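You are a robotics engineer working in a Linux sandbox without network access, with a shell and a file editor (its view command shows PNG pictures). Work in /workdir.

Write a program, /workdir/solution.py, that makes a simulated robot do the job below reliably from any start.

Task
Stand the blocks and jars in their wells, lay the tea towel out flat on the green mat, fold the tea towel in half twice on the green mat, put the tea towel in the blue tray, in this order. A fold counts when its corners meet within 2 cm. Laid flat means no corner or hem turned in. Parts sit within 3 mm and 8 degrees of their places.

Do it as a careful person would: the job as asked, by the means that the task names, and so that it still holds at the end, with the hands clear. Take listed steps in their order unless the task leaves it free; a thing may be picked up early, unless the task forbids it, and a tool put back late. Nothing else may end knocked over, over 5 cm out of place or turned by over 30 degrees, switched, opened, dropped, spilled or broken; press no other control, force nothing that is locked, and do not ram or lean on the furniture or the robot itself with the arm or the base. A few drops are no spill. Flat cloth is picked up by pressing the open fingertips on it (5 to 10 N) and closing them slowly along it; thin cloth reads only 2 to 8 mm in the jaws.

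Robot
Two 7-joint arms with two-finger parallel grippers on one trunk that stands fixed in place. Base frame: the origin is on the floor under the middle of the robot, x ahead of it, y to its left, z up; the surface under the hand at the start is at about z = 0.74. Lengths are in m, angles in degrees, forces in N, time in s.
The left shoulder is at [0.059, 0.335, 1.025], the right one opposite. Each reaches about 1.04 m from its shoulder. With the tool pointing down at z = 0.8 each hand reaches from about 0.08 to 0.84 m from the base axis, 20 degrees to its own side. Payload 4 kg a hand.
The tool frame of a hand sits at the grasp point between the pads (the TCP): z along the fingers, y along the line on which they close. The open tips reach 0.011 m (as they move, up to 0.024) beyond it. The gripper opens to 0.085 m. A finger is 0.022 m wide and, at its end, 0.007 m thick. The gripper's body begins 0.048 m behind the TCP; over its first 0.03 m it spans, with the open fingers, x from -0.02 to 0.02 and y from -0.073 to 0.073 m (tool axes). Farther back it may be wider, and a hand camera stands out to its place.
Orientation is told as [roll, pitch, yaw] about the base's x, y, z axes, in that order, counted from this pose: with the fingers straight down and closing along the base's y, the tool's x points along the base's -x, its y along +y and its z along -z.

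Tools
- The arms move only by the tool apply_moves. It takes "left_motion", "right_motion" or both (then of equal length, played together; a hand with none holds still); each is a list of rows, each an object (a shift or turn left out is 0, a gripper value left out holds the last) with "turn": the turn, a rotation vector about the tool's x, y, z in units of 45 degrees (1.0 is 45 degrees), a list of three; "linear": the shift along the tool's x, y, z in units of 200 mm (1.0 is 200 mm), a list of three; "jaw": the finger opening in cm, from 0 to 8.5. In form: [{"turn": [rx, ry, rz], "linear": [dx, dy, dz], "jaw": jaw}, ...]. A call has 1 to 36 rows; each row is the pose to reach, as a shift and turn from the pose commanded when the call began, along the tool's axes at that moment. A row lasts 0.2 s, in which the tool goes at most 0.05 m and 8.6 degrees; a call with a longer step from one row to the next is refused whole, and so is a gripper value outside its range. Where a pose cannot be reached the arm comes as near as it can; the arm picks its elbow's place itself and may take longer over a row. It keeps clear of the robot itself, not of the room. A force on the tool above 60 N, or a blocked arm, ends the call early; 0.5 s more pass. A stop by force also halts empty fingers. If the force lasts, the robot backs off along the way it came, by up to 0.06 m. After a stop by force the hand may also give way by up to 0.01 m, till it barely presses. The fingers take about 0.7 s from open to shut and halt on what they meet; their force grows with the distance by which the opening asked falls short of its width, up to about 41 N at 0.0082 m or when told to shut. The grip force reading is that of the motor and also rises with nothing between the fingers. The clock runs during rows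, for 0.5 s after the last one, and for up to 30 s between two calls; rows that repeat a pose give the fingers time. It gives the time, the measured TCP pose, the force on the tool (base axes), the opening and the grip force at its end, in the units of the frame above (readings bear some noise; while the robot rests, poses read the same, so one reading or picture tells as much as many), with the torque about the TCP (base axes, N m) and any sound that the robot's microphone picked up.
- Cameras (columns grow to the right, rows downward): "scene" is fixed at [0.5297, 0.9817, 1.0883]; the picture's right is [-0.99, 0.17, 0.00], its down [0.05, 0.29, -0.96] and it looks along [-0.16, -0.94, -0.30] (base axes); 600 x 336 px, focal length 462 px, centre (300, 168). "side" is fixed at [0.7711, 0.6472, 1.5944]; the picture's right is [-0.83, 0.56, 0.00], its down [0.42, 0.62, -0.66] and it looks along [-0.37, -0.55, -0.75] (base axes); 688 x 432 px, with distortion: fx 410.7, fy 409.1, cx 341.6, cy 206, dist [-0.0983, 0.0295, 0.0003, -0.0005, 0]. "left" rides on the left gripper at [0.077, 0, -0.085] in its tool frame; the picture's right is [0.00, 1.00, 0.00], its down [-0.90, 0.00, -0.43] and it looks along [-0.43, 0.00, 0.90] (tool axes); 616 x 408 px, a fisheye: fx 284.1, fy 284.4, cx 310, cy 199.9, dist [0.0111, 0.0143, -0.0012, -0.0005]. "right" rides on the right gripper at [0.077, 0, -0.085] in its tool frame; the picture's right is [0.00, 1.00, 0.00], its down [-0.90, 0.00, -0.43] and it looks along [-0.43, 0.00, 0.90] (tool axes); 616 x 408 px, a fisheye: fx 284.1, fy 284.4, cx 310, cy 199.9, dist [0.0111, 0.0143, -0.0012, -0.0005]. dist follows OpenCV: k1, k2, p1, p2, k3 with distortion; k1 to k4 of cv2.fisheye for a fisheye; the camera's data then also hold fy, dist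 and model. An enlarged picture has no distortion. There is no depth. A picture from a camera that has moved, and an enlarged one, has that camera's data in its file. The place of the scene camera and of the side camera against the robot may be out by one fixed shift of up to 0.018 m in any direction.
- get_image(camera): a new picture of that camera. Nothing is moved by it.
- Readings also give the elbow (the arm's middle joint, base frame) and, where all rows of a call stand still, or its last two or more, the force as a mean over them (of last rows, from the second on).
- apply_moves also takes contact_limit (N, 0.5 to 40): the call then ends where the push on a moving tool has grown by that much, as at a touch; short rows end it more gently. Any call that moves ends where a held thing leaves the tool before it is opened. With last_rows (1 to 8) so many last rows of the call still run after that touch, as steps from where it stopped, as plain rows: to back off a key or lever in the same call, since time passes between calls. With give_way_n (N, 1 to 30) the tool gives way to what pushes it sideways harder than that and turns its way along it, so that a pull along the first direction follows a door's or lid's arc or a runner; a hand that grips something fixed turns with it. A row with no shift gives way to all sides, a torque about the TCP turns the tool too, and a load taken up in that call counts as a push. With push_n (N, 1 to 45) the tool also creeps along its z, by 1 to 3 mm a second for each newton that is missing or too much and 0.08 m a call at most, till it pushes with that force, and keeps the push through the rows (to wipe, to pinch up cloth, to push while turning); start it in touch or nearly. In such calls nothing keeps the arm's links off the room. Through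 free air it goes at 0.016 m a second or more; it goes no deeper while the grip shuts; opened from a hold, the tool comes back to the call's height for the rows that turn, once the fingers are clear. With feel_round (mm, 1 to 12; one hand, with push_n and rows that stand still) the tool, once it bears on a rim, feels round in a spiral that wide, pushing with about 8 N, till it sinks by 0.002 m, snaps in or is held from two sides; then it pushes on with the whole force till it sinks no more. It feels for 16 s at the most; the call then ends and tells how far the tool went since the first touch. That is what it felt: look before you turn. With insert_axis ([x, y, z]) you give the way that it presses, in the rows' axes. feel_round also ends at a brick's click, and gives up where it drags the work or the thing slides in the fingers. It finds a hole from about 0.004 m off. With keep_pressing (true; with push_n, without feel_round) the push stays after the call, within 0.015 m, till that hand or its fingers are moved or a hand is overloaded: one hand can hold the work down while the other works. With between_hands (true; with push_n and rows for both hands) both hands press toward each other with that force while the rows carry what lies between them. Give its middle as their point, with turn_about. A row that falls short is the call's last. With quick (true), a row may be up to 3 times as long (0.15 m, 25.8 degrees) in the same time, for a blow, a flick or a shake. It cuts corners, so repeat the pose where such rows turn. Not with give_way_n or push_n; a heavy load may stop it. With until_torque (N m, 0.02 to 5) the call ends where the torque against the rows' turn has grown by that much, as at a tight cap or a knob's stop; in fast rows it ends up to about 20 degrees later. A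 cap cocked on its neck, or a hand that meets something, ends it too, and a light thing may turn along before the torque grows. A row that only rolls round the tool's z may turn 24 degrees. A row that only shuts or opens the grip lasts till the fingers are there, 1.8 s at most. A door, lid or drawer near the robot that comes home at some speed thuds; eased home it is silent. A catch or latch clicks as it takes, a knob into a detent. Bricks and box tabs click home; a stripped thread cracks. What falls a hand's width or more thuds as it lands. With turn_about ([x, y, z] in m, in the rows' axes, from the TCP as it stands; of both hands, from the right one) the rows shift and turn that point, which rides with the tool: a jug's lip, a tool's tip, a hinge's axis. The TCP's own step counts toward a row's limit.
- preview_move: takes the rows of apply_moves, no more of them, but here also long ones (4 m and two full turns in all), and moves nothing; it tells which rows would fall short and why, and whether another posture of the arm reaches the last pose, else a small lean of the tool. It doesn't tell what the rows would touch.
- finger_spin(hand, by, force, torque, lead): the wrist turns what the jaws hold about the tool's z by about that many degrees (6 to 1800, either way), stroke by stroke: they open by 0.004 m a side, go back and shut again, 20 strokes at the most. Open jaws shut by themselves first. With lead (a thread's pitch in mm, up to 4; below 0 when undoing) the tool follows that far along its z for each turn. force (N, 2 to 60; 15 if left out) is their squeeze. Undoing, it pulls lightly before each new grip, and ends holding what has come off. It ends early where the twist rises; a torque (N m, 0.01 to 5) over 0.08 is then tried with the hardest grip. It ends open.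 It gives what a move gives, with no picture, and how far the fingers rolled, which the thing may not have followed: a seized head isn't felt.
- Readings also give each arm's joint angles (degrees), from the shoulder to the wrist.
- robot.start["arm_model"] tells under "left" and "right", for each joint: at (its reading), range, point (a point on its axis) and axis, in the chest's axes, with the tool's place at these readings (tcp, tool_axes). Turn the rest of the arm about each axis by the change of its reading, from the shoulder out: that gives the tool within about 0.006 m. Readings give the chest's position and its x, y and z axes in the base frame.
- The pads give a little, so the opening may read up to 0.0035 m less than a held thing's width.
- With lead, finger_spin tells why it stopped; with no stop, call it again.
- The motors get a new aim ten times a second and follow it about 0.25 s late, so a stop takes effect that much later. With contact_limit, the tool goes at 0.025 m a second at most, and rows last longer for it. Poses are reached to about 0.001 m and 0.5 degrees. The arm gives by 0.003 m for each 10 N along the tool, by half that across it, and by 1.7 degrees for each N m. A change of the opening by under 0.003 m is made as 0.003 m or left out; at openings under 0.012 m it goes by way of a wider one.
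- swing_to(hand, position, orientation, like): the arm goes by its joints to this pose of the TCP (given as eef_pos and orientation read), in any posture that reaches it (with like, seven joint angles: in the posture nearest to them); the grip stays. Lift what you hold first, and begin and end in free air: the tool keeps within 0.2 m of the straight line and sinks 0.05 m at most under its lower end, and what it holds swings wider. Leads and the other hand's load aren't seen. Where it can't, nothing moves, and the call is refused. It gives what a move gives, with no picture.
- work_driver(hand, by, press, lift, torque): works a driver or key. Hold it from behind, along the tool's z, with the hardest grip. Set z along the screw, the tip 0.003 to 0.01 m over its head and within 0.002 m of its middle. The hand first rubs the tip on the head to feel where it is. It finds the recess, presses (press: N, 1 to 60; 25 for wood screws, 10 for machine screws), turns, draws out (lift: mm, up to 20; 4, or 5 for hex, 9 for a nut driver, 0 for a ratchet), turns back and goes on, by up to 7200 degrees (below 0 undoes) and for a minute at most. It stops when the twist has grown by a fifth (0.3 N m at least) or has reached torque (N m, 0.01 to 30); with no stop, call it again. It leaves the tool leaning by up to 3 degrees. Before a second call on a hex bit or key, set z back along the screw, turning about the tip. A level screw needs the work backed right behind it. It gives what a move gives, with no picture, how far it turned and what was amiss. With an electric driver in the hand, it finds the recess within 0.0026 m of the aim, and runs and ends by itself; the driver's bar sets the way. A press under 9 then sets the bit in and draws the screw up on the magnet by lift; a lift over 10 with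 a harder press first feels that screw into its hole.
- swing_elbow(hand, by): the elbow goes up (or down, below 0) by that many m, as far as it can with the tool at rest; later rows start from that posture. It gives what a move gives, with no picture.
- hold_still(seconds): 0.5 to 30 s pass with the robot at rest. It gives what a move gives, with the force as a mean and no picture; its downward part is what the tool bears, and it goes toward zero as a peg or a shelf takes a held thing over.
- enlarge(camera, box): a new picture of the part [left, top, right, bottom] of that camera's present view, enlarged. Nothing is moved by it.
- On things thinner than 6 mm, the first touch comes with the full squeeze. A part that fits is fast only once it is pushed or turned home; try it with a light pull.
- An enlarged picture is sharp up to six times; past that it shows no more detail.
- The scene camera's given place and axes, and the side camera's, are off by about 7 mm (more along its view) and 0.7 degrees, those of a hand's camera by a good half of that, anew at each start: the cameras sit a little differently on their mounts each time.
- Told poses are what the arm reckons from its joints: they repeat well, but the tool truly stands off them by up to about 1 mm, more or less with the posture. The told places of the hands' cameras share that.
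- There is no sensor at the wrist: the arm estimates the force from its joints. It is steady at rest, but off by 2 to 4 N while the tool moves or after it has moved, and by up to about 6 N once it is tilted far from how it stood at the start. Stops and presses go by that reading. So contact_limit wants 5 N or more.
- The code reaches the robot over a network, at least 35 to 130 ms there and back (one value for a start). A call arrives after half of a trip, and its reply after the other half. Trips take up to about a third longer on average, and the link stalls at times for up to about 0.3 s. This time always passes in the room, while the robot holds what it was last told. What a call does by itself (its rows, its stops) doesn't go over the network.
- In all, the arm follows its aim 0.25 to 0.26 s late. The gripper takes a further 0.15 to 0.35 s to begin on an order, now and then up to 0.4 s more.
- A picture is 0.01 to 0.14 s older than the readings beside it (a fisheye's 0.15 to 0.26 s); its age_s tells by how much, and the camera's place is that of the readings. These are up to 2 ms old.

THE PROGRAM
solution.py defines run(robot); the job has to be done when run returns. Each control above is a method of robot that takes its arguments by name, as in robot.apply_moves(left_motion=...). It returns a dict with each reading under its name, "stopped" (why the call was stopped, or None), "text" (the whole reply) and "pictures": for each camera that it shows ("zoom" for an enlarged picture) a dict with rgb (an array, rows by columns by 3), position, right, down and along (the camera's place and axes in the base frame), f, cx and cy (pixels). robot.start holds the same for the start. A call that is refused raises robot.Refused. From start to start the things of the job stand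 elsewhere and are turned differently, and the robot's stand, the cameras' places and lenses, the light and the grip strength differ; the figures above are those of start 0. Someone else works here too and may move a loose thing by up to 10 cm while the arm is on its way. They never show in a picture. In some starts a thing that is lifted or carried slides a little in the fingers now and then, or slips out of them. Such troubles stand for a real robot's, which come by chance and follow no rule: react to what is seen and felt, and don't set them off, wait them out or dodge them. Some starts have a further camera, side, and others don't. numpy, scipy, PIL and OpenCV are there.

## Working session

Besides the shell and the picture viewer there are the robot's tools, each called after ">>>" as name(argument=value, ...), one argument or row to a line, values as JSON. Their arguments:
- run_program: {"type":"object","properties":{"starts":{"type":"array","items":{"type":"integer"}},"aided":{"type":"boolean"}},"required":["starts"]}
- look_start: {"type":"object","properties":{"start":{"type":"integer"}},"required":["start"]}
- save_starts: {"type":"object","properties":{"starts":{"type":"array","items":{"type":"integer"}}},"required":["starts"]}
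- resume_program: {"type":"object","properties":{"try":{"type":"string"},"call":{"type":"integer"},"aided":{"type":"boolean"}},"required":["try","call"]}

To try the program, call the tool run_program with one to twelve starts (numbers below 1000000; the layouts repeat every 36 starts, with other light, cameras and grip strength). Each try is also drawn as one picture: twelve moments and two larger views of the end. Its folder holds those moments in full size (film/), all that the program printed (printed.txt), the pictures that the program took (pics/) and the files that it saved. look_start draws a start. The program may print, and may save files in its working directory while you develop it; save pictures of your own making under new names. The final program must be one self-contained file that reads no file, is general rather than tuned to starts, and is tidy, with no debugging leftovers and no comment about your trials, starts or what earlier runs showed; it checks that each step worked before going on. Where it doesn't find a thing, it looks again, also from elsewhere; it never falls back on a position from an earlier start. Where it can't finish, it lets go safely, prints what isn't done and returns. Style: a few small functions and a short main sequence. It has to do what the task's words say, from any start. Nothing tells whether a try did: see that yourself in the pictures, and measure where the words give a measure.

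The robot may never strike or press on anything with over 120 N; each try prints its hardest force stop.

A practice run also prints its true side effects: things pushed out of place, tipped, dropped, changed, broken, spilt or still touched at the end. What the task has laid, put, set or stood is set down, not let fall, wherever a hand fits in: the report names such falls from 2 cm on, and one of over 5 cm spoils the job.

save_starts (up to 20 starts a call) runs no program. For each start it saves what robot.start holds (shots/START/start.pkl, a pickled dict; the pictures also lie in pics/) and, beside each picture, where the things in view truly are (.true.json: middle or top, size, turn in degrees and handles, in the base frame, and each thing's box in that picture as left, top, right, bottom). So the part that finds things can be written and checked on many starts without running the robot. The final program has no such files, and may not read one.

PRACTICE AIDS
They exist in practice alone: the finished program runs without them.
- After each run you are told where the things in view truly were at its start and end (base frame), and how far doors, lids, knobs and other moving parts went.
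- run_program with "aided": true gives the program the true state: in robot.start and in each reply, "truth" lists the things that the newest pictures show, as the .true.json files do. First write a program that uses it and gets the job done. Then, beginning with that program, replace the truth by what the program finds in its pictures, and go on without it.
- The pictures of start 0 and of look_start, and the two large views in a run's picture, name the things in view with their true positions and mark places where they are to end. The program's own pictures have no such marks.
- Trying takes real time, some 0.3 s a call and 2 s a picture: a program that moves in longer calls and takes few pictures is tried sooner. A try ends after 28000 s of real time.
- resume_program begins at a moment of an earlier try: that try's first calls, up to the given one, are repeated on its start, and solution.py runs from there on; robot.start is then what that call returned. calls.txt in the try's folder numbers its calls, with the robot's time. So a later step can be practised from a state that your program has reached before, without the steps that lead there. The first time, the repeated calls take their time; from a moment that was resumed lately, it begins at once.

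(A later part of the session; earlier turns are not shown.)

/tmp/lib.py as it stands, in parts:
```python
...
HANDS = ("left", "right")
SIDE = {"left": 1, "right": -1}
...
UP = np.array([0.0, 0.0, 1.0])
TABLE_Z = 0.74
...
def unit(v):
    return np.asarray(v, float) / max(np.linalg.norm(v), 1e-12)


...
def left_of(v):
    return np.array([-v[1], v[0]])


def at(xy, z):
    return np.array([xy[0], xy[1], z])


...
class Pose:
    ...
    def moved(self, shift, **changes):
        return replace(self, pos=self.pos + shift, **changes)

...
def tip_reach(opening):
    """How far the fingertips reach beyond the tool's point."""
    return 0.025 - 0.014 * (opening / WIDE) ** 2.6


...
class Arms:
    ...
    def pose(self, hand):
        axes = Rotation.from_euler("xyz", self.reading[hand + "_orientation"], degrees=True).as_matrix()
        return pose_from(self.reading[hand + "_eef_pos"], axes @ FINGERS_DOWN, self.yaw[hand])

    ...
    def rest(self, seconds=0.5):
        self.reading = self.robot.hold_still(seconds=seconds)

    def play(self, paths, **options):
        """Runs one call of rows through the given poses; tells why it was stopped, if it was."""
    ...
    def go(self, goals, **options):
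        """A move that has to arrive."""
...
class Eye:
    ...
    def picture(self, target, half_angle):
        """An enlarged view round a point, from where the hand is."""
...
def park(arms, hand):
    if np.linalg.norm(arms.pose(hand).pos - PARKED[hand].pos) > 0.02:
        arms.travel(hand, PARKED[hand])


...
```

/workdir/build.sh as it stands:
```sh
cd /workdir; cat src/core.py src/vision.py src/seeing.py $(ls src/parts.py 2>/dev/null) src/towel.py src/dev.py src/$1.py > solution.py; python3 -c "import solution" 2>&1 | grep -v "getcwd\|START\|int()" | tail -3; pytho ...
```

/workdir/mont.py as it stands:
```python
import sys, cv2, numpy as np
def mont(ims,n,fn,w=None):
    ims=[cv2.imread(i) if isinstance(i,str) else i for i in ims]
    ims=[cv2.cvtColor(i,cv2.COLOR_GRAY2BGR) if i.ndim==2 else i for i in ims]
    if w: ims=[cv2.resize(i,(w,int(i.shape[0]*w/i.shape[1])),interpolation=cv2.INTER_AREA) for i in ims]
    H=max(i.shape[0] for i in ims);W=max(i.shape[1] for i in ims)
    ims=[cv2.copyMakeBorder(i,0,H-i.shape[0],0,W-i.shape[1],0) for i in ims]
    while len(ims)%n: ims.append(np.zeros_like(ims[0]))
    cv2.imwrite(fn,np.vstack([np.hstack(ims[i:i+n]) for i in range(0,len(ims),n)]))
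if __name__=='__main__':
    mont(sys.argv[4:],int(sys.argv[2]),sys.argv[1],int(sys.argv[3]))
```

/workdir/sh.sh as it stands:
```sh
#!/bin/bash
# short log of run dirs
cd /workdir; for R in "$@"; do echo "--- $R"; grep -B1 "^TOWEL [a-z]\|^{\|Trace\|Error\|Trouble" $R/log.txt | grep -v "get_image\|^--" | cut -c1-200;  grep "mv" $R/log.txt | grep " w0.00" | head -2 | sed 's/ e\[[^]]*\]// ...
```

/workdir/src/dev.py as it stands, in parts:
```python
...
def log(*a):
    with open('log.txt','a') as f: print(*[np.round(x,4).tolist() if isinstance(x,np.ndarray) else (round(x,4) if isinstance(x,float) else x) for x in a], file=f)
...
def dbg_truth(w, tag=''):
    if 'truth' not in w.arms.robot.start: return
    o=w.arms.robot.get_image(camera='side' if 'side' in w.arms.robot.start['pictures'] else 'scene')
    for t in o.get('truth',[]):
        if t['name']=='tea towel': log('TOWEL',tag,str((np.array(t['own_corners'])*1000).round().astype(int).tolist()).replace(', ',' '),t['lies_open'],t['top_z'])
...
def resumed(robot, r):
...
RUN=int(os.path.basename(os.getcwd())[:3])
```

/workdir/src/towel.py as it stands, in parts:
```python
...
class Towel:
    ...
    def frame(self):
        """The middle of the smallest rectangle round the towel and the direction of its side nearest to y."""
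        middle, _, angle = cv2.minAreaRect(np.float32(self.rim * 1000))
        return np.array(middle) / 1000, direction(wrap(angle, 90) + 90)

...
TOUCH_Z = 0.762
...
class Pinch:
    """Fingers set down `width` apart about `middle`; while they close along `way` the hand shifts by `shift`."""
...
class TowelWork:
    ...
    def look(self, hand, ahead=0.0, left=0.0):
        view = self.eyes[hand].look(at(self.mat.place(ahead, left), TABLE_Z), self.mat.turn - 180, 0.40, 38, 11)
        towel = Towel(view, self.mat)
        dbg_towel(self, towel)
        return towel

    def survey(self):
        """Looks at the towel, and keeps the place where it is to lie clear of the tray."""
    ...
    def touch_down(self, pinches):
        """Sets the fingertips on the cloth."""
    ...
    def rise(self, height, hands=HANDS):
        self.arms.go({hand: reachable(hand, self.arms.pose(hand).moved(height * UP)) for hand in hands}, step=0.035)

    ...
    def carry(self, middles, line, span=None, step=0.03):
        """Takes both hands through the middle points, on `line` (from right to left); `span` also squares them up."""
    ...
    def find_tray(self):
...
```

View /workdir/v/m.png

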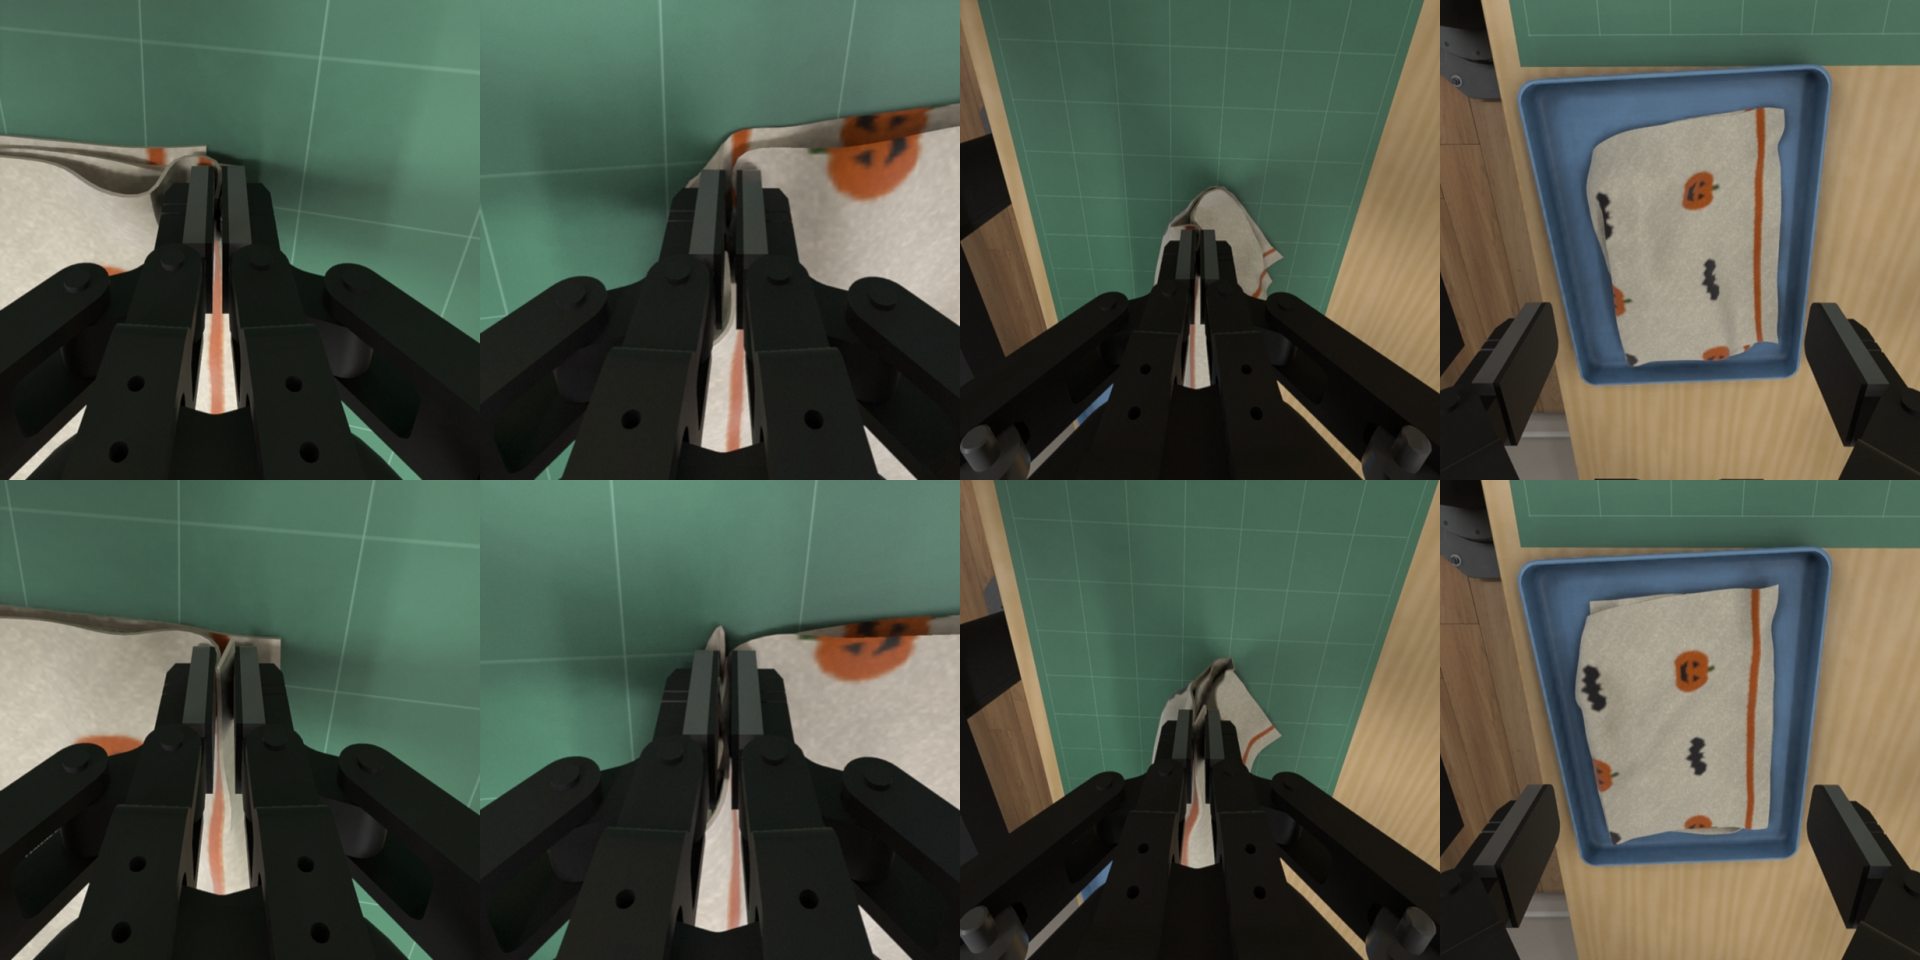

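```bash
cd /workdir; cat > src/e8.py <<'E'
VARS=[dict(d=0.02,width=0.072,inn=0.018,push=7),dict(d=0.026,width=0.085,inn=0.022,push=7)]
VAR=VARS[RUN%2]
def transfer(self):
    tray, line = self.find_tray()
    towel = self.survey()
    middle, along = towel.frame()
    inward = left_of(along)
    pinches = {}
    for hand, yaw in (("left", -135), ("right", -225)):
        b=unit(inward-SIDE[hand]*along); corner=towel.rim[np.argmin(towel.rim@b)]
        pinches[hand] = Pinch(corner+VAR['d']*b,left_of(b),yaw,0,VAR['width'])
    global TOUCH_Z; z=TOUCH_Z; TOUCH_Z=0.7405+tip_reach(VAR['width']); self.touch_down(pinches); TOUCH_Z=z
    self.eyes['left'].picture(self.arms.pose('left').pos-0.02*UP,25)
    self.arms.play({h:[self.arms.pose(h).moved(at(-SIDE[h]*along*VAR['inn']*(1-s),0),jaw=VAR['width']*s) for s in (1,1,.9,.8,.7,.6,.45,.3,.15,0,0)] for h in HANDS},push_n=VAR['push'])
    dbg_truth(self,'pinched'); self.eyes['left'].picture(self.arms.pose('left').pos-0.02*UP,25); self.eyes['right'].picture(self.arms.pose('right').pos-0.02*UP,25)
    self.arms.go({h:replace(self.arms.pose(h).moved(0.17*UP),lean=np.zeros(2)) for h in HANDS},step=0.025)
    dbg_truth(self,'lifted'); self.eyes['left'].picture(self.arms.pose('left').pos-0.05*UP,35)
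    way=-left_of(line); L=0.158-0.025; start=tray-0.09*way; end=start+(L+0.012)*way
    self.carry([at(start,0.77+L+0.05)],line); self.arms.rest(1.0)
    self.carry([at(start,0.772+L+0.012),*np.linspace(at(start+0.01*way,0.772+L),at(end,0.774),6)],line,step=0.015)
    dbg_truth(self,'laid')
    self.arms.play({h:[self.arms.pose(h).moved(at(SIDE[h]*line*VAR['inn']*s,0),jaw=0.045*s) for s in (0,.25,.5,.75,1,1)] for h in HANDS},push_n=3)
    dbg_truth(self,'opened')
    self.rise(0.08)
    park(self.arms, "right")
    self.eyes["left"].look(at(tray, TABLE_Z), -90, 0.33, 30, 25)
    dbg_truth(self,'end')
def run(robot):
    try:
        arms,eyes,mat=resumed(robot,'021_start49'); w=TowelWork(arms,eyes,mat); log(VAR); transfer(w)
    except Exception as e:
        import traceback; log(traceback.format_exc()[-700:])
E
./build.sh e8 >/dev/null
```

```text
(no output)
```

>>> resume_program(
  try="runs/021_start49",
  call=213,
  aided=true,
)

```text
start 49: the program ran to its end; ended at 510 s after 35 calls; force stops 0; side effects: none; picture: runs/025_start49/film.png
truly, at the start (base frame, m): round printing block middle [0.468, 0.435, 0.769], turned -90.0 degrees; square printing block middle [0.378, 0.557, 0.769], turned -70.0 degrees; oblong printing block middle [0.473, 0.495, 0.769], turned -82.0 degrees; three-sided printing block middle [0.358, 0.422, 0.769], turned 108.0 degrees; six-sided printing block middle [0.45, 0.583, 0.769], turned 59.0 degrees; ink jar middle [0.418, 0.495, 0.77], turned -90.0 degrees; ink jar middle [0.365, 0.495, 0.77], turned -90.0 degrees; tea towel middle [0.472, 0.168, 0.759], its own corners [[0.498, 0.027, 0.741], [0.531, 0.187, 0.741], [0.402, 0.264, 0.741], [0.405, 0.152, 0.741]], 26% lying open; green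 mat top [0.503, 0.12, 0.74], turned -90.0 degrees; linen tray top [0.436, -0.293, 0.744], turned -87.0 degrees; printing set board middle [0.513, 0.495, 0.748], turned -90.0 degrees; printing block holder middle [0.598, 0.495, 0.758], turned -90.0 degrees
truly, at the end (base frame, m): round printing block middle [0.468, 0.435, 0.769], turned -90.0 degrees; square printing block middle [0.378, 0.557, 0.769], turned -70.0 degrees; oblong printing block middle [0.473, 0.495, 0.769], turned -82.0 degrees; three-sided printing block middle [0.358, 0.422, 0.769], turned 108.0 degrees; six-sided printing block middle [0.45, 0.583, 0.769], turned 59.0 degrees; ink jar middle [0.418, 0.495, 0.77], turned -90.0 degrees; ink jar middle [0.365, 0.495, 0.77], turned -90.0 degrees; tea towel middle [0.434, -0.285, 0.753], its own corners [[0.507, -0.19, 0.745], [0.492, -0.193, 0.746], [0.511, -0.181, 0.752], [0.512, -0.189, 0.751]], 24% lying open; green mat top [0.503, 0.12, 0.74], turned -90.0 degrees; linen tray top [0.436, -0.293, 0.744], turned -87.0 degrees; blue tray middle [0.436, -0.293, 0.755], turned -87.0 degrees; purple t-shirt middle [0.51, -0.78, 0.762], its own corners (two of the hem, then the upper outer ends) [[0.459, -0.803, 0.743], [0.514, -0.774, 0.742], [0.542, -0.842, 0.741], [0.466, -0.665, 0.741]], the middle of its top edge [0.555, -0.745, 0.742], 22% lying open
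```

```bash
cd /workdir; ./sh.sh runs/025_start49; python3 mont.py v/m.png 5 400 $(ls runs/025_start49/pics/*zoom.png | tail -5)
```

```text
--- runs/025_start49
{'d': 0.026, 'width': 0.085, 'inn': 0.022, 'push': 7}
TOWEL pinched [[522 167 745] [513 156 742] [531 168 751] [525 163 744]] 0.18 0.784
TOWEL lifted [[521 165 911] [513 155 908] [530 167 916] [525 162 910]] 0.13 0.947
TOWEL laid [[497 -196 754] [489 -207 751] [507 -195 760] [501 -199 753]] 0.18 0.794
TOWEL opened [[505 -189 745] [492 -193 747] [511 -181 754] [511 -190 753]] 0.23 0.774
TOWEL end [[507 -190 745] [492 -193 746] [511 -181 752] [512 -189 751]] 0.24 0.773
# 15 mv 16s 484.5 l [0.5112 0.1518 0.764] [0.0 0.1 -132.5] F[-1.6 2.2 10.2] w0.0064 g13 | r [0.5159 0.0012 0.7641] [-0.4 0.2 137.2] F[1.2 0.8 8.1] w0.0064 g29  
# 19 mv 13s 486.9 l [0.5105 0.1508 0.9298] [0.1 0.1 -132.6] F[1.4 0.1 1.6] w0.0064 g13 | r [0.5153 0.0009 0.9284] [0.4 -0.1 137.2] F[-0.7 2.2 -0.9] w0.0064 g30  
```

View /workdir/v/m.png

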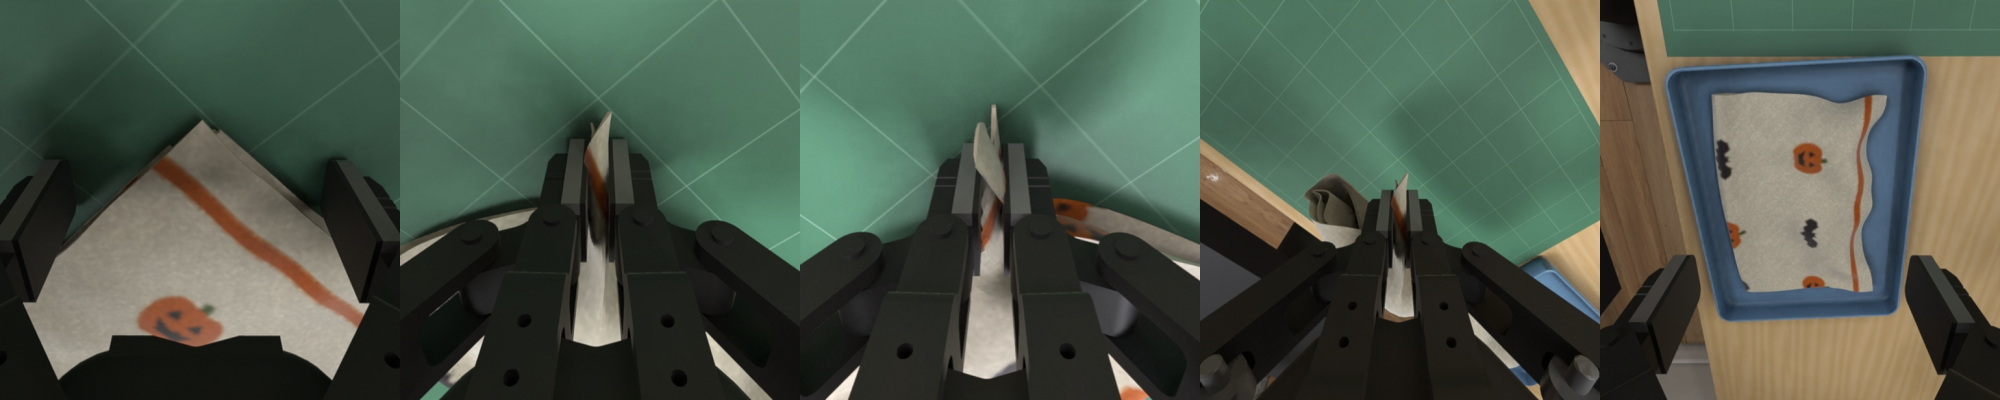

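```bash
cd /workdir; wc -l src/*.py; cat src/core.py
```

```text
   243 src/core.py
    82 src/dev.py
   107 src/dev0.py
    14 src/e1.py
    28 src/e2.py
    43 src/e3.py
     8 src/e4.py
    17 src/e5.py
    10 src/e6.py
    14 src/e7.py
    32 src/e8.py
    32 src/off.py
   296 src/parts.py
   324 src/seeing.py
   528 src/towel.py
   255 src/vision.py
    20 src/x.py
  2053 total
"""Seat the printing blocks and ink jars, then flatten the tea towel, fold it twice and put it in the tray."""
from dataclasses import dataclass, field, replace
from itertools import product

import cv2
import numpy as np
from scipy import ndimage
from scipy.optimize import least_squares
from scipy.spatial.transform import Rotation

HANDS = ("left", "right")
SIDE = {"left": 1, "right": -1}
OTHER = {"left": "right", "right": "left"}
SHOULDER = {"left": np.array([0.06, 0.33, 1.025]), "right": np.array([0.06, -0.33, 1.025])}
UPPER_ARM, FOREARM, HAND_LENGTH = 0.4208, 0.3143, 0.3095
FINGERS_DOWN = np.diag([-1.0, 1.0, -1.0])
UP = np.array([0.0, 0.0, 1.0])
TABLE_Z = 0.74
FREE_Z = 0.90
WIDE = 0.085


class Trouble(Exception):
    """A step did not work out."""


# ---------------------------------------------------------------- geometry

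def unit(v):
    return np.asarray(v, float) / max(np.linalg.norm(v), 1e-12)


def heading(v):
    return float(np.degrees(np.arctan2(v[1], v[0])))


def direction(degrees):
    return np.array([np.cos(np.radians(degrees)), np.sin(np.radians(degrees))])


def left_of(v):
    return np.array([-v[1], v[0]])


def at(xy, z):
    return np.array([xy[0], xy[1], z])


def wrap(angle, period=360.0):
    return (angle + period / 2) % period - period / 2


def turn(rotation_vector):
    return Rotation.from_rotvec(rotation_vector).as_matrix()


def about_z(degrees):
    return turn(UP * np.radians(degrees))


def leaning(lean):
    """The turn that swings the downward direction toward `lean` (x, y), by its length in degrees."""
    return turn(np.radians([lean[1], -lean[0], 0.0]))


def lean_of(downward):
    return unit(downward[:2]) * np.degrees(np.arccos(np.clip(-unit(downward)[2], -1, 1)))


# ---------------------------------------------------------------- the arms

@dataclass
class Pose:
    """A tool pose. The yaw is not wrapped, so a move between two poses winds the wrist the intended way."""
    pos: np.ndarray
    yaw: float
    lean: np.ndarray = field(default_factory=lambda: np.zeros(2))
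    jaw: float = None

    @property
    def axes(self):
        return leaning(self.lean) @ about_z(self.yaw) @ FINGERS_DOWN

    def moved(self, shift, **changes):
        return replace(self, pos=self.pos + shift, **changes)

    def toward(self, other, share):
        return Pose(self.pos + (other.pos - self.pos) * share, self.yaw + (other.yaw - self.yaw) * share,
                    self.lean + (other.lean - self.lean) * share, other.jaw)


def pose_from(pos, axes, near_yaw):
    lean = lean_of(axes[:, 2])
    yaw = heading((leaning(lean).T @ axes @ FINGERS_DOWN)[:, 0])
    return Pose(np.array(pos, float), near_yaw + wrap(yaw - near_yaw), lean)


def easy_yaw(hand, pos, yaw, period=180.0, near=None):
    """Of the yaws equal to `yaw` modulo `period`, one well inside the wrist's range (the nearest to `near`)."""
    middle = heading(np.asarray(pos)[:2] - SHOULDER[hand][:2]) - 180
    options = middle + wrap(yaw - middle, period) + period * np.arange(-6, 7)
    options = options[np.abs(options - middle) <= max(150, period / 2)]
    return float(options[np.argmin(np.abs(options - (middle if near is None else near)))])


def posture(hand, pose):
    """The wrist's distance from the shoulder and rough joint angles for a pose, with the elbow up."""
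    to_wrist = pose.pos - HAND_LENGTH * pose.axes[:, 2] - SHOULDER[hand]
    span, azimuth = np.linalg.norm(to_wrist), heading(to_wrist)
    shoulder_angle, wrist_angle = (np.degrees(np.arccos(np.clip((a * a + span * span - b * b) / (2 * a * span), -1, 1)))
                                   for a, b in ((UPPER_ARM, FOREARM), (FOREARM, UPPER_ARM)))
    upper_arm = np.degrees(np.arccos(to_wrist[2] / span)) - shoulder_angle
    elbow = shoulder_angle + wrist_angle
    forearm = at(direction(azimuth) * np.sin(np.radians(upper_arm + elbow)), np.cos(np.radians(upper_arm + elbow)))
    wrist = np.degrees(np.arccos(np.clip(forearm @ pose.axes[:, 2], -1, 1)))
    return span, [-SIDE[hand] * azimuth, upper_arm, 0.0, elbow, 0.0, wrist, SIDE[hand] * (azimuth - 180 - pose.yaw)]


def arm_margin(hand, pose):
    """How far, roughly in degrees, the joints stay from their awkward ends; below 0 the pose is out of easy reach."""
    span, joints = posture(hand, pose)
    return min((0.712 - span) * 400, (span - 0.262) * 400, joints[1] - 6, 112 - joints[5])


def reachable(hand, pose, way=None):
    """The pose, with the fingers leaning as far as its reach needs: along `way`, or else in line with the shoulder."""
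    way = unit((pose.pos - SHOULDER[hand])[:2] if way is None else way)
    options = (replace(pose, lean=pose.lean + way * extra) for extra in sorted(range(-50, 62), key=abs))
    return max(options, key=lambda option: min(arm_margin(hand, option), 0))


def tip_reach(opening):
    """How far the fingertips reach beyond the tool's point."""
    return 0.025 - 0.014 * (opening / WIDE) ** 2.6


def hand_boxes(pose, opening):
    """The corners of boxes round the two pads, the two fingers, the gripper's body and its camera."""
    tip, half = tip_reach(opening), opening / 2
    spans = [((-0.0115, 0.0115), (side * half, side * (half + 0.008)), (tip - 0.04, tip)) for side in (1, -1)]
    spans += [((-0.013, 0.013), (side * half, side * (half + 0.022)), (tip - 0.07, tip - 0.022)) for side in (1, -1)]
    spans += [((-0.035, 0.035), (-0.06, 0.06), (-0.16, -0.05)), ((0.05, 0.105), (-0.03, 0.03), (-0.13, -0.07))]
    return np.array([list(product(*span)) for span in spans]) @ pose.axes.T + pose.pos


class Arms:
    """The robot with its latest readings, driven by poses in the base frame."""

    def __init__(self, robot):
        self.robot = robot
        self.reading = robot.start
        self.yaw = {hand: 0.0 for hand in HANDS}

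    def pose(self, hand):
        axes = Rotation.from_euler("xyz", self.reading[hand + "_orientation"], degrees=True).as_matrix()
        return pose_from(self.reading[hand + "_eef_pos"], axes @ FINGERS_DOWN, self.yaw[hand])

    def width(self, hand):
        return self.reading[hand + "_width"]

    def force(self, hand):
        return np.array(self.reading[hand + "_ft_force"])

    def rest(self, seconds=0.5):
        self.reading = self.robot.hold_still(seconds=seconds)

    def play(self, paths, **options):
        """Runs one call of rows through the given poses; tells why it was stopped, if it was."""
        motions = {}
        for hand, path in paths.items():
            start = self.pose(hand)
            motions[hand + "_motion"] = [self.row(start, pose) for pose in path]
        self.reading = self.robot.apply_moves(**motions, **options)
        for hand, path in paths.items():
            self.yaw[hand] = min(path, key=lambda pose: np.linalg.norm(pose.axes - self.pose(hand).axes)).yaw
        return self.reading["stopped"]

    @staticmethod
    def row(start, pose):
        row = {"linear": (start.axes.T @ (pose.pos - start.pos) / 0.2).tolist(),
               "turn": (Rotation.from_matrix(start.axes.T @ pose.axes).as_rotvec() / (np.pi / 4)).tolist()}
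        if pose.jaw is not None:
            row["jaw"] = float(np.clip(pose.jaw, 0, WIDE) * 100)
        return row

    def move(self, goals, step=0.045, **options):
        """Takes each hand through its poses in step with the other; tells why it was stopped, if it was."""
        legs = {hand: [self.pose(hand)] + (goal if isinstance(goal, list) else [goal]) for hand, goal in goals.items()}
        paths = {hand: [] for hand in legs}
        for i in range(1, max(map(len, legs.values()))):
            ends = {hand: (leg[min(i, len(leg)) - 1], leg[min(i, len(leg) - 1)]) for hand, leg in legs.items()}
            count = max(self.rows_between(a, b, step) for a, b in ends.values())
            for hand, (a, b) in ends.items():
                paths[hand] += [a.toward(b, (k + 1) / count) for k in range(count)]
        total = len(next(iter(paths.values())))
        size = int(np.ceil(total / np.ceil(total / 36)))
        for first in range(0, total, size):
            part = {hand: path[first:first + size] for hand, path in paths.items()}
            stopped = self.play(part, **options)
            if stopped:
                return stopped
            if any(self.rows_between(self.pose(hand), path[-1], 0.012, 4.0) > 1 for hand, path in part.items()):
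                return "fell short"
        return None

    @staticmethod
    def rows_between(a, b, step, degrees=8.2):
        angle = np.hypot(b.yaw - a.yaw, np.linalg.norm(b.lean - a.lean))
        stretch = 1 + 0.3 * np.sin(np.radians(max(np.linalg.norm(a.lean), np.linalg.norm(b.lean)) / 2))
        return max(1, int(np.ceil(np.linalg.norm(b.pos - a.pos) / step)), int(np.ceil(angle * stretch / degrees)))

    def go(self, goals, **options):
        """A move that has to arrive."""
        stopped = self.move(goals, **options)
        if stopped == "fell short":
            last = {hand: goal[-1] if isinstance(goal, list) else goal for hand, goal in goals.items()}
            stopped = self.move(last, **options)
        if stopped:
            raise Trouble(f"the arm did not arrive ({stopped})")

    def swing(self, hand, pose):
        """Takes a hand through free air to a pose, joint by joint, and leaves its elbow up."""
        angles = Rotation.from_matrix(pose.axes @ FINGERS_DOWN).as_euler("xyz", degrees=True)
        try:
            self.reading = self.robot.swing_to(hand=hand, position=pose.pos.tolist(), orientation=angles.tolist(),
                                               like=[float(angle) for angle in posture(hand, pose)[1]])
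        except self.robot.Refused:
            return self.go({hand: pose})
        self.yaw[hand] = pose.yaw
        if self.reading["stopped"]:
            raise Trouble(f"the arm did not arrive ({self.reading['stopped']})")

    def travel(self, hand, pose):
        """Takes a hand up, across in free air and down to a pose."""
        here = self.pose(hand)
        if here.pos[2] < FREE_Z - 0.01:
            self.go({hand: reachable(hand, replace(here, pos=at(here.pos, FREE_Z)))})
        self.swing(hand, reachable(hand, replace(pose, pos=at(pose.pos, max(pose.pos[2], FREE_Z)))))
        if pose.pos[2] < FREE_Z or (pose.jaw is not None and abs(pose.jaw - self.width(hand)) > 0.003):
            self.go({hand: pose})

    def set_jaws(self, widths):
        self.play({hand: [replace(self.pose(hand), jaw=width)] * 2 for hand, width in widths.items()})
```

```bash
cd /workdir; cat src/vision.py
```

```text
# ---------------------------------------------------------------- pictures

MAT_SIZE = np.array([0.37, 0.54])
MAT_COLOUR = np.array([95.0, 140.0, 116.0])
EDGE_FLOOR = 0.035


def sample(image, pixels):
    """The image's values at pixel positions (any shape, the last axis being column and row); 0 outside."""
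    flat = np.asarray(pixels, np.float32).reshape(-1, 2)
    padded = np.concatenate([flat, np.zeros((1024 - len(flat) % 1024, 2), np.float32)]).reshape(-1, 1024, 2)
    values = cv2.remap(image, padded, None, cv2.INTER_LINEAR)
    return values.reshape((-1,) + image.shape[2:])[:len(flat)].reshape(np.shape(pixels)[:-1] + image.shape[2:])


def softened(errors, scale):
    """Errors for a least-squares fit in which those far over `scale` count for little."""
    return np.sign(errors) * scale * np.sqrt(np.log1p((errors / scale) ** 2))


def tints(rgb):
    """Red and blue against green, on a log scale and counted from the mat's colour."""
    level = np.log((rgb + 2.0) / (MAT_COLOUR + 2.0))
    return level[..., 0] - level[..., 1], level[..., 2] - level[..., 1]


def largest(mask):
    labels, count = ndimage.label(mask)
    return labels == 1 + np.argmax(np.bincount(labels.ravel())[1:]) if count else mask


def opened(mask, size):
    disc = cv2.getStructuringElement(cv2.MORPH_ELLIPSE, (size, size))
    return cv2.morphologyEx(mask.astype(np.uint8), cv2.MORPH_OPEN, disc) > 0


def outline(mask):
    contours, _ = cv2.findContours(mask.astype(np.uint8), cv2.RETR_EXTERNAL, cv2.CHAIN_APPROX_NONE)
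    return max(contours, key=len)[:, 0].astype(float)


def doubled(vectors):
    """Vectors with twice their angle and the square of their length, so that opposite ones agree."""
    x, y = np.moveaxis(vectors, -1, 0)
    return np.stack([x * x - y * y, 2 * x * y], -1)


class View:
    """An enlarged picture and its camera, corrected for how that truly sits on the hand."""

    def __init__(self, picture, mount=np.zeros(6), gain=np.ones(3), fingers=()):
        self.picture = picture
        self.rgb = picture["rgb"].astype(np.float32) * np.float32(gain)
        self.focus, self.middle = picture["f"], np.array([picture["cx"], picture["cy"]]) - 0.5
        self.remount(mount)
        self.clear = np.pad(np.ones(np.array(self.rgb.shape[:2]) - 8, np.float32), 4)
        for corners in fingers:
            self.hide(corners)
        level = np.log(cv2.GaussianBlur(self.rgb, (0, 0), 1.0) + 8.0)
        self.slopes = np.dstack(np.gradient(level, axis=(1, 0)))
        self.fields = {}

    def hide(self, points):
        """Marks what lies behind the points' hull as not to be seen."""
        cv2.fillConvexPoly(self.clear, cv2.convexHull(np.int32(self.project(points).clip(-5000, 5000))), 0.0)

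    def edges(self, blur):
        """The picture's edges as doubled normals, all of about the same strength, spread over some pixels."""
        if blur not in self.fields:
            slopes = np.stack([self.slopes[..., :3], self.slopes[..., 3:]], -1)
            power = (slopes ** 2).sum((2, 3))
            field = doubled(slopes).sum(2) / (EDGE_FLOOR ** 2 + 0.5 * (power + cv2.dilate(power, np.ones((3, 3)))))[..., None]
            self.fields[blur] = cv2.GaussianBlur(field, (0, 0), blur) * np.hypot(1, blur / 1.5)
        return self.fields[blur]

    def rings(self, radius):
        """For each pixel, how much of a circle of that radius round it is an edge."""
        span = np.arange(-int(radius) - 3, int(radius) + 4)
        edges = self.edges(round(max(radius / 4, 3)) / 2)
        offsets = np.dstack(np.meshgrid(span, span))
        distance = np.linalg.norm(offsets, axis=2, keepdims=True) + 1e-6
        ring = np.exp(-(distance - radius) ** 2)
        kernel = np.float32(doubled(offsets / distance) * ring / ring.sum())
        return sum(cv2.filter2D(edges[..., k], -1, kernel[..., k]) for k in (0, 1))

    def pixels_at(self, points):
        """Pixels to the metre at the points' distance."""
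        return self.focus / np.maximum((points - self.origin) @ self.axes[:, 2], 0.02)

    def remount(self, mount):
        told = np.column_stack([self.picture[key] for key in ("right", "down", "along")])
        self.axes, self.origin = told @ turn(mount[:3]), self.picture["position"] + told @ mount[3:]

    def project(self, points):
        local = (points - self.origin) @ self.axes
        return local[..., :2] / np.maximum(local[..., 2:], 1e-3) * self.focus + self.middle

    def on_level(self, pixels, z):
        """Where the rays through the pixels meet the level z."""
        rays = np.insert((pixels - self.middle) / self.focus, 2, 1.0, axis=-1) @ self.axes.T
        return self.origin + rays * (z - self.origin[2]) / np.minimum(rays[..., 2:], -1e-3)


def green_patch(view):
    """The mat's pixels in a picture that is not yet colour-balanced."""
    red, green, blue = np.moveaxis(cv2.GaussianBlur(view.rgb, (0, 0), 1.5), -1, 0)
    return largest(opened((green > 1.15 * red) & (green > 1.04 * blue) & (green > 35), 5))


def mat_border(view):
    """Pixel positions, to a fraction, where the mat borders on the bare table."""
    smooth = cv2.GaussianBlur(view.rgb, (0, 0), 1.0)
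    redness = smooth[..., 0] - 0.96 * smooth[..., 1]
    slope = np.dstack(np.gradient(redness)[::-1])
    points = outline(largest(opened(redness < 0, 5) & (tints(smooth)[1] < 0.2)))[::3]
    for _ in range(2):
        rise = sample(slope, points)
        points = points - np.clip(rise * (sample(redness, points) / (1 + (rise ** 2).sum(1)))[:, None], -1, 1)
    beyond = sample(smooth, points + 4 * rise / (1e-3 + np.linalg.norm(rise, axis=1, keepdims=True)))
    red, blue = tints(beyond)
    return points[(np.abs(red - 0.56) < 0.12) & (blue < 0) & (beyond[:, 1] > 80)]


def fit_mount(views, mat, doubt):
    """The camera's offset on its hand, and the mat's place within `doubt`, that make all views agree on the mat."""
    borders = [mat_border(view) for view in views]
    guess = np.array([0.0] * 6 + [*mat.middle, mat.turn])
    leeway = np.array([0.008] * 3 + [0.005] * 3 + [doubt, doubt, 200 * doubt])

    def gaps(values):
        for view, border in zip(views, borders):
            view.remount(values[:6])
            local = (view.on_level(border, TABLE_Z) - at(values[6:8], 0)) @ about_z(values[8])
            yield (np.abs(local[:, :2]) - MAT_SIZE / 2).max(1)

    def misfit(values, scale):
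        return np.concatenate([softened(gap, scale) / 0.004 for gap in gaps(values)] + [(values - guess) / leeway])

    values = guess
    for scale in (0.01, 0.002, 0.001):
        values = least_squares(misfit, values, args=(scale,), x_scale=leeway).x
    log('CAL', np.degrees(values[:3]), values[3:], np.median(np.abs(np.concatenate(list(gaps(values))))))
    return values[:6], Mat(values[6:8], values[8])


class TopView:
    """A picture laid out on a level: one pixel to the millimetre, columns along x and rows along y."""

    def __init__(self, view, middle, size, z=TABLE_Z + 0.002):
        self.corner = np.asarray(middle)[:2] - np.asarray(size) / 2
        columns, rows = (np.arange(int(side * 1000)) for side in size)
        self.xy = self.place(np.dstack(np.meshgrid(columns, rows)))
        self.rgb = sample(view.rgb, view.project(np.insert(self.xy, 2, z, axis=2)))

    def place(self, pixels):
        return self.corner + np.asarray(pixels) / 1000

    def read(self, image, xy):
        return sample(image.astype(np.float32), (np.asarray(xy) - self.corner) * 1000)


@dataclass
class Mat:
    middle: np.ndarray
    turn: float = 0.0

    @property
    def ahead(self):
        return direction(self.turn)

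    @property
    def left(self):
        return direction(self.turn + 90)

    def place(self, ahead=0.0, left=0.0):
        return self.middle + ahead * self.ahead + left * self.left

    def local(self, xy):
        return (xy - self.middle) @ np.column_stack([self.ahead, self.left])


class Eye:
    """The camera on a hand."""

    def __init__(self, arms, hand):
        self.arms, self.hand, self.mount, self.gain = arms, hand, np.zeros(6), np.ones(3)
        self.lens, tool = arms.robot.start["pictures"][hand], arms.pose(hand)
        self.place = tool.axes.T @ (self.lens["position"] - tool.pos)
        self.axes = tool.axes.T @ np.column_stack([self.lens[key] for key in ("right", "down", "along")])

    def picture(self, target, half_angle):
        """An enlarged view round a point, from where the hand is."""
        tool = self.arms.pose(self.hand)
        ray = self.axes.T @ (tool.axes.T @ (target - tool.pos) - self.place)
        pixel = [self.lens["cx"], self.lens["cy"]] + self.lens["f"] * np.arccos(unit(ray)[2]) * unit(ray[:2])
        size, reach = np.array(self.lens["rgb"].shape[1::-1]), self.lens["f"] * np.radians(half_angle)
        box = [*np.clip(pixel - reach, 0, size - 40), *np.clip(pixel + reach, 40, size)]
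        picture = self.arms.robot.enlarge(camera=self.hand, box=[int(side) for side in box])["pictures"]["zoom"]
        return View(picture, self.mount, self.gain, hand_boxes(tool, self.arms.width(self.hand))[:4])

    def look(self, target, yaw, distance, half_angle, slant=12.0):
        """Brings the camera to that distance from a point, `slant` degrees off the vertical, and takes a view."""
        lens = target + distance * at(-direction(yaw) * np.sin(np.radians(slant)), np.cos(np.radians(slant)))
        pose = Pose(lens, easy_yaw(self.hand, lens, yaw, 360), jaw=WIDE)
        self.arms.travel(self.hand, reachable(self.hand, pose.moved(-pose.axes @ self.place)))
        return self.picture(target, half_angle)

    def find_mat(self, spots):
        """Looks at one spot after another till the whole mat shows, and balances the colours on it."""
        spots = [np.array(spot) for spot in spots]
        for _ in range(6):
            view = self.look(at(spots.pop(0), TABLE_Z), -180, 0.42, 42)
            patch = green_patch(view)
            if patch.sum() > 2000:
                rim = view.on_level(outline(patch), TABLE_Z)[:, :2]
                middle, size, angle = cv2.minAreaRect(np.float32(rim * 1000))
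                if np.abs(np.sort(size) / 1000 - MAT_SIZE).max() < 0.04:
                    self.gain = MAT_COLOUR / np.median(view.rgb[patch], axis=0)
                    return Mat(np.array(middle) / 1000, wrap(angle, 90))
                spots.insert(0, np.array(middle) / 1000)
            if not spots:
                break
        raise Trouble("the green mat was not found")

    def calibrate(self, mat, doubt, stations):
        """Learns how the camera truly sits from views of the mat; returns the mat as they show it."""
        views = [self.look(at(mat.place(ahead, left), TABLE_Z), yaw, distance, 38, 18)
                 for ahead, left, yaw, distance in stations]
        self.mount, mat = fit_mount(views, mat, doubt)
        return mat


PARKED = {"left": Pose(np.array([0.45, 0.55, 0.97]), -180.0), "right": Pose(np.array([0.45, -0.40, 0.97]), -180.0)}
STATIONS = {"left": ((0, 0, -180, 0.40), (0, -0.08, -270, 0.36), (0.13, 0.22, -270, 0.25), (0.13, 0.22, -180, 0.25),
                     (0.13, 0.22, -90, 0.25), (0, 0.08, -90, 0.36), (0.05, 0.1, 0, 0.38)),
            "right": ((0, -0.04, -180, 0.38), (0, -0.1, -90, 0.34))}


def park(arms, hand):
    if np.linalg.norm(arms.pose(hand).pos - PARKED[hand].pos) > 0.02:
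        arms.travel(hand, PARKED[hand])


def set_up_eyes(arms):
    """Both hand cameras, calibrated on the mat, and the mat."""
    eyes = {hand: Eye(arms, hand) for hand in HANDS}
    park(arms, "right")
    mat = eyes["left"].calibrate(eyes["left"].find_mat([(0.5, 0.1), (0.45, 0.4), (0.45, -0.15)]), 0.02, STATIONS["left"])
    park(arms, "left")
    eyes["right"].find_mat([mat.middle, mat.place(0, -0.1)])
    eyes["right"].calibrate(mat, 0.00002, STATIONS["right"])
    park(arms, "right")
    return eyes, mat
```

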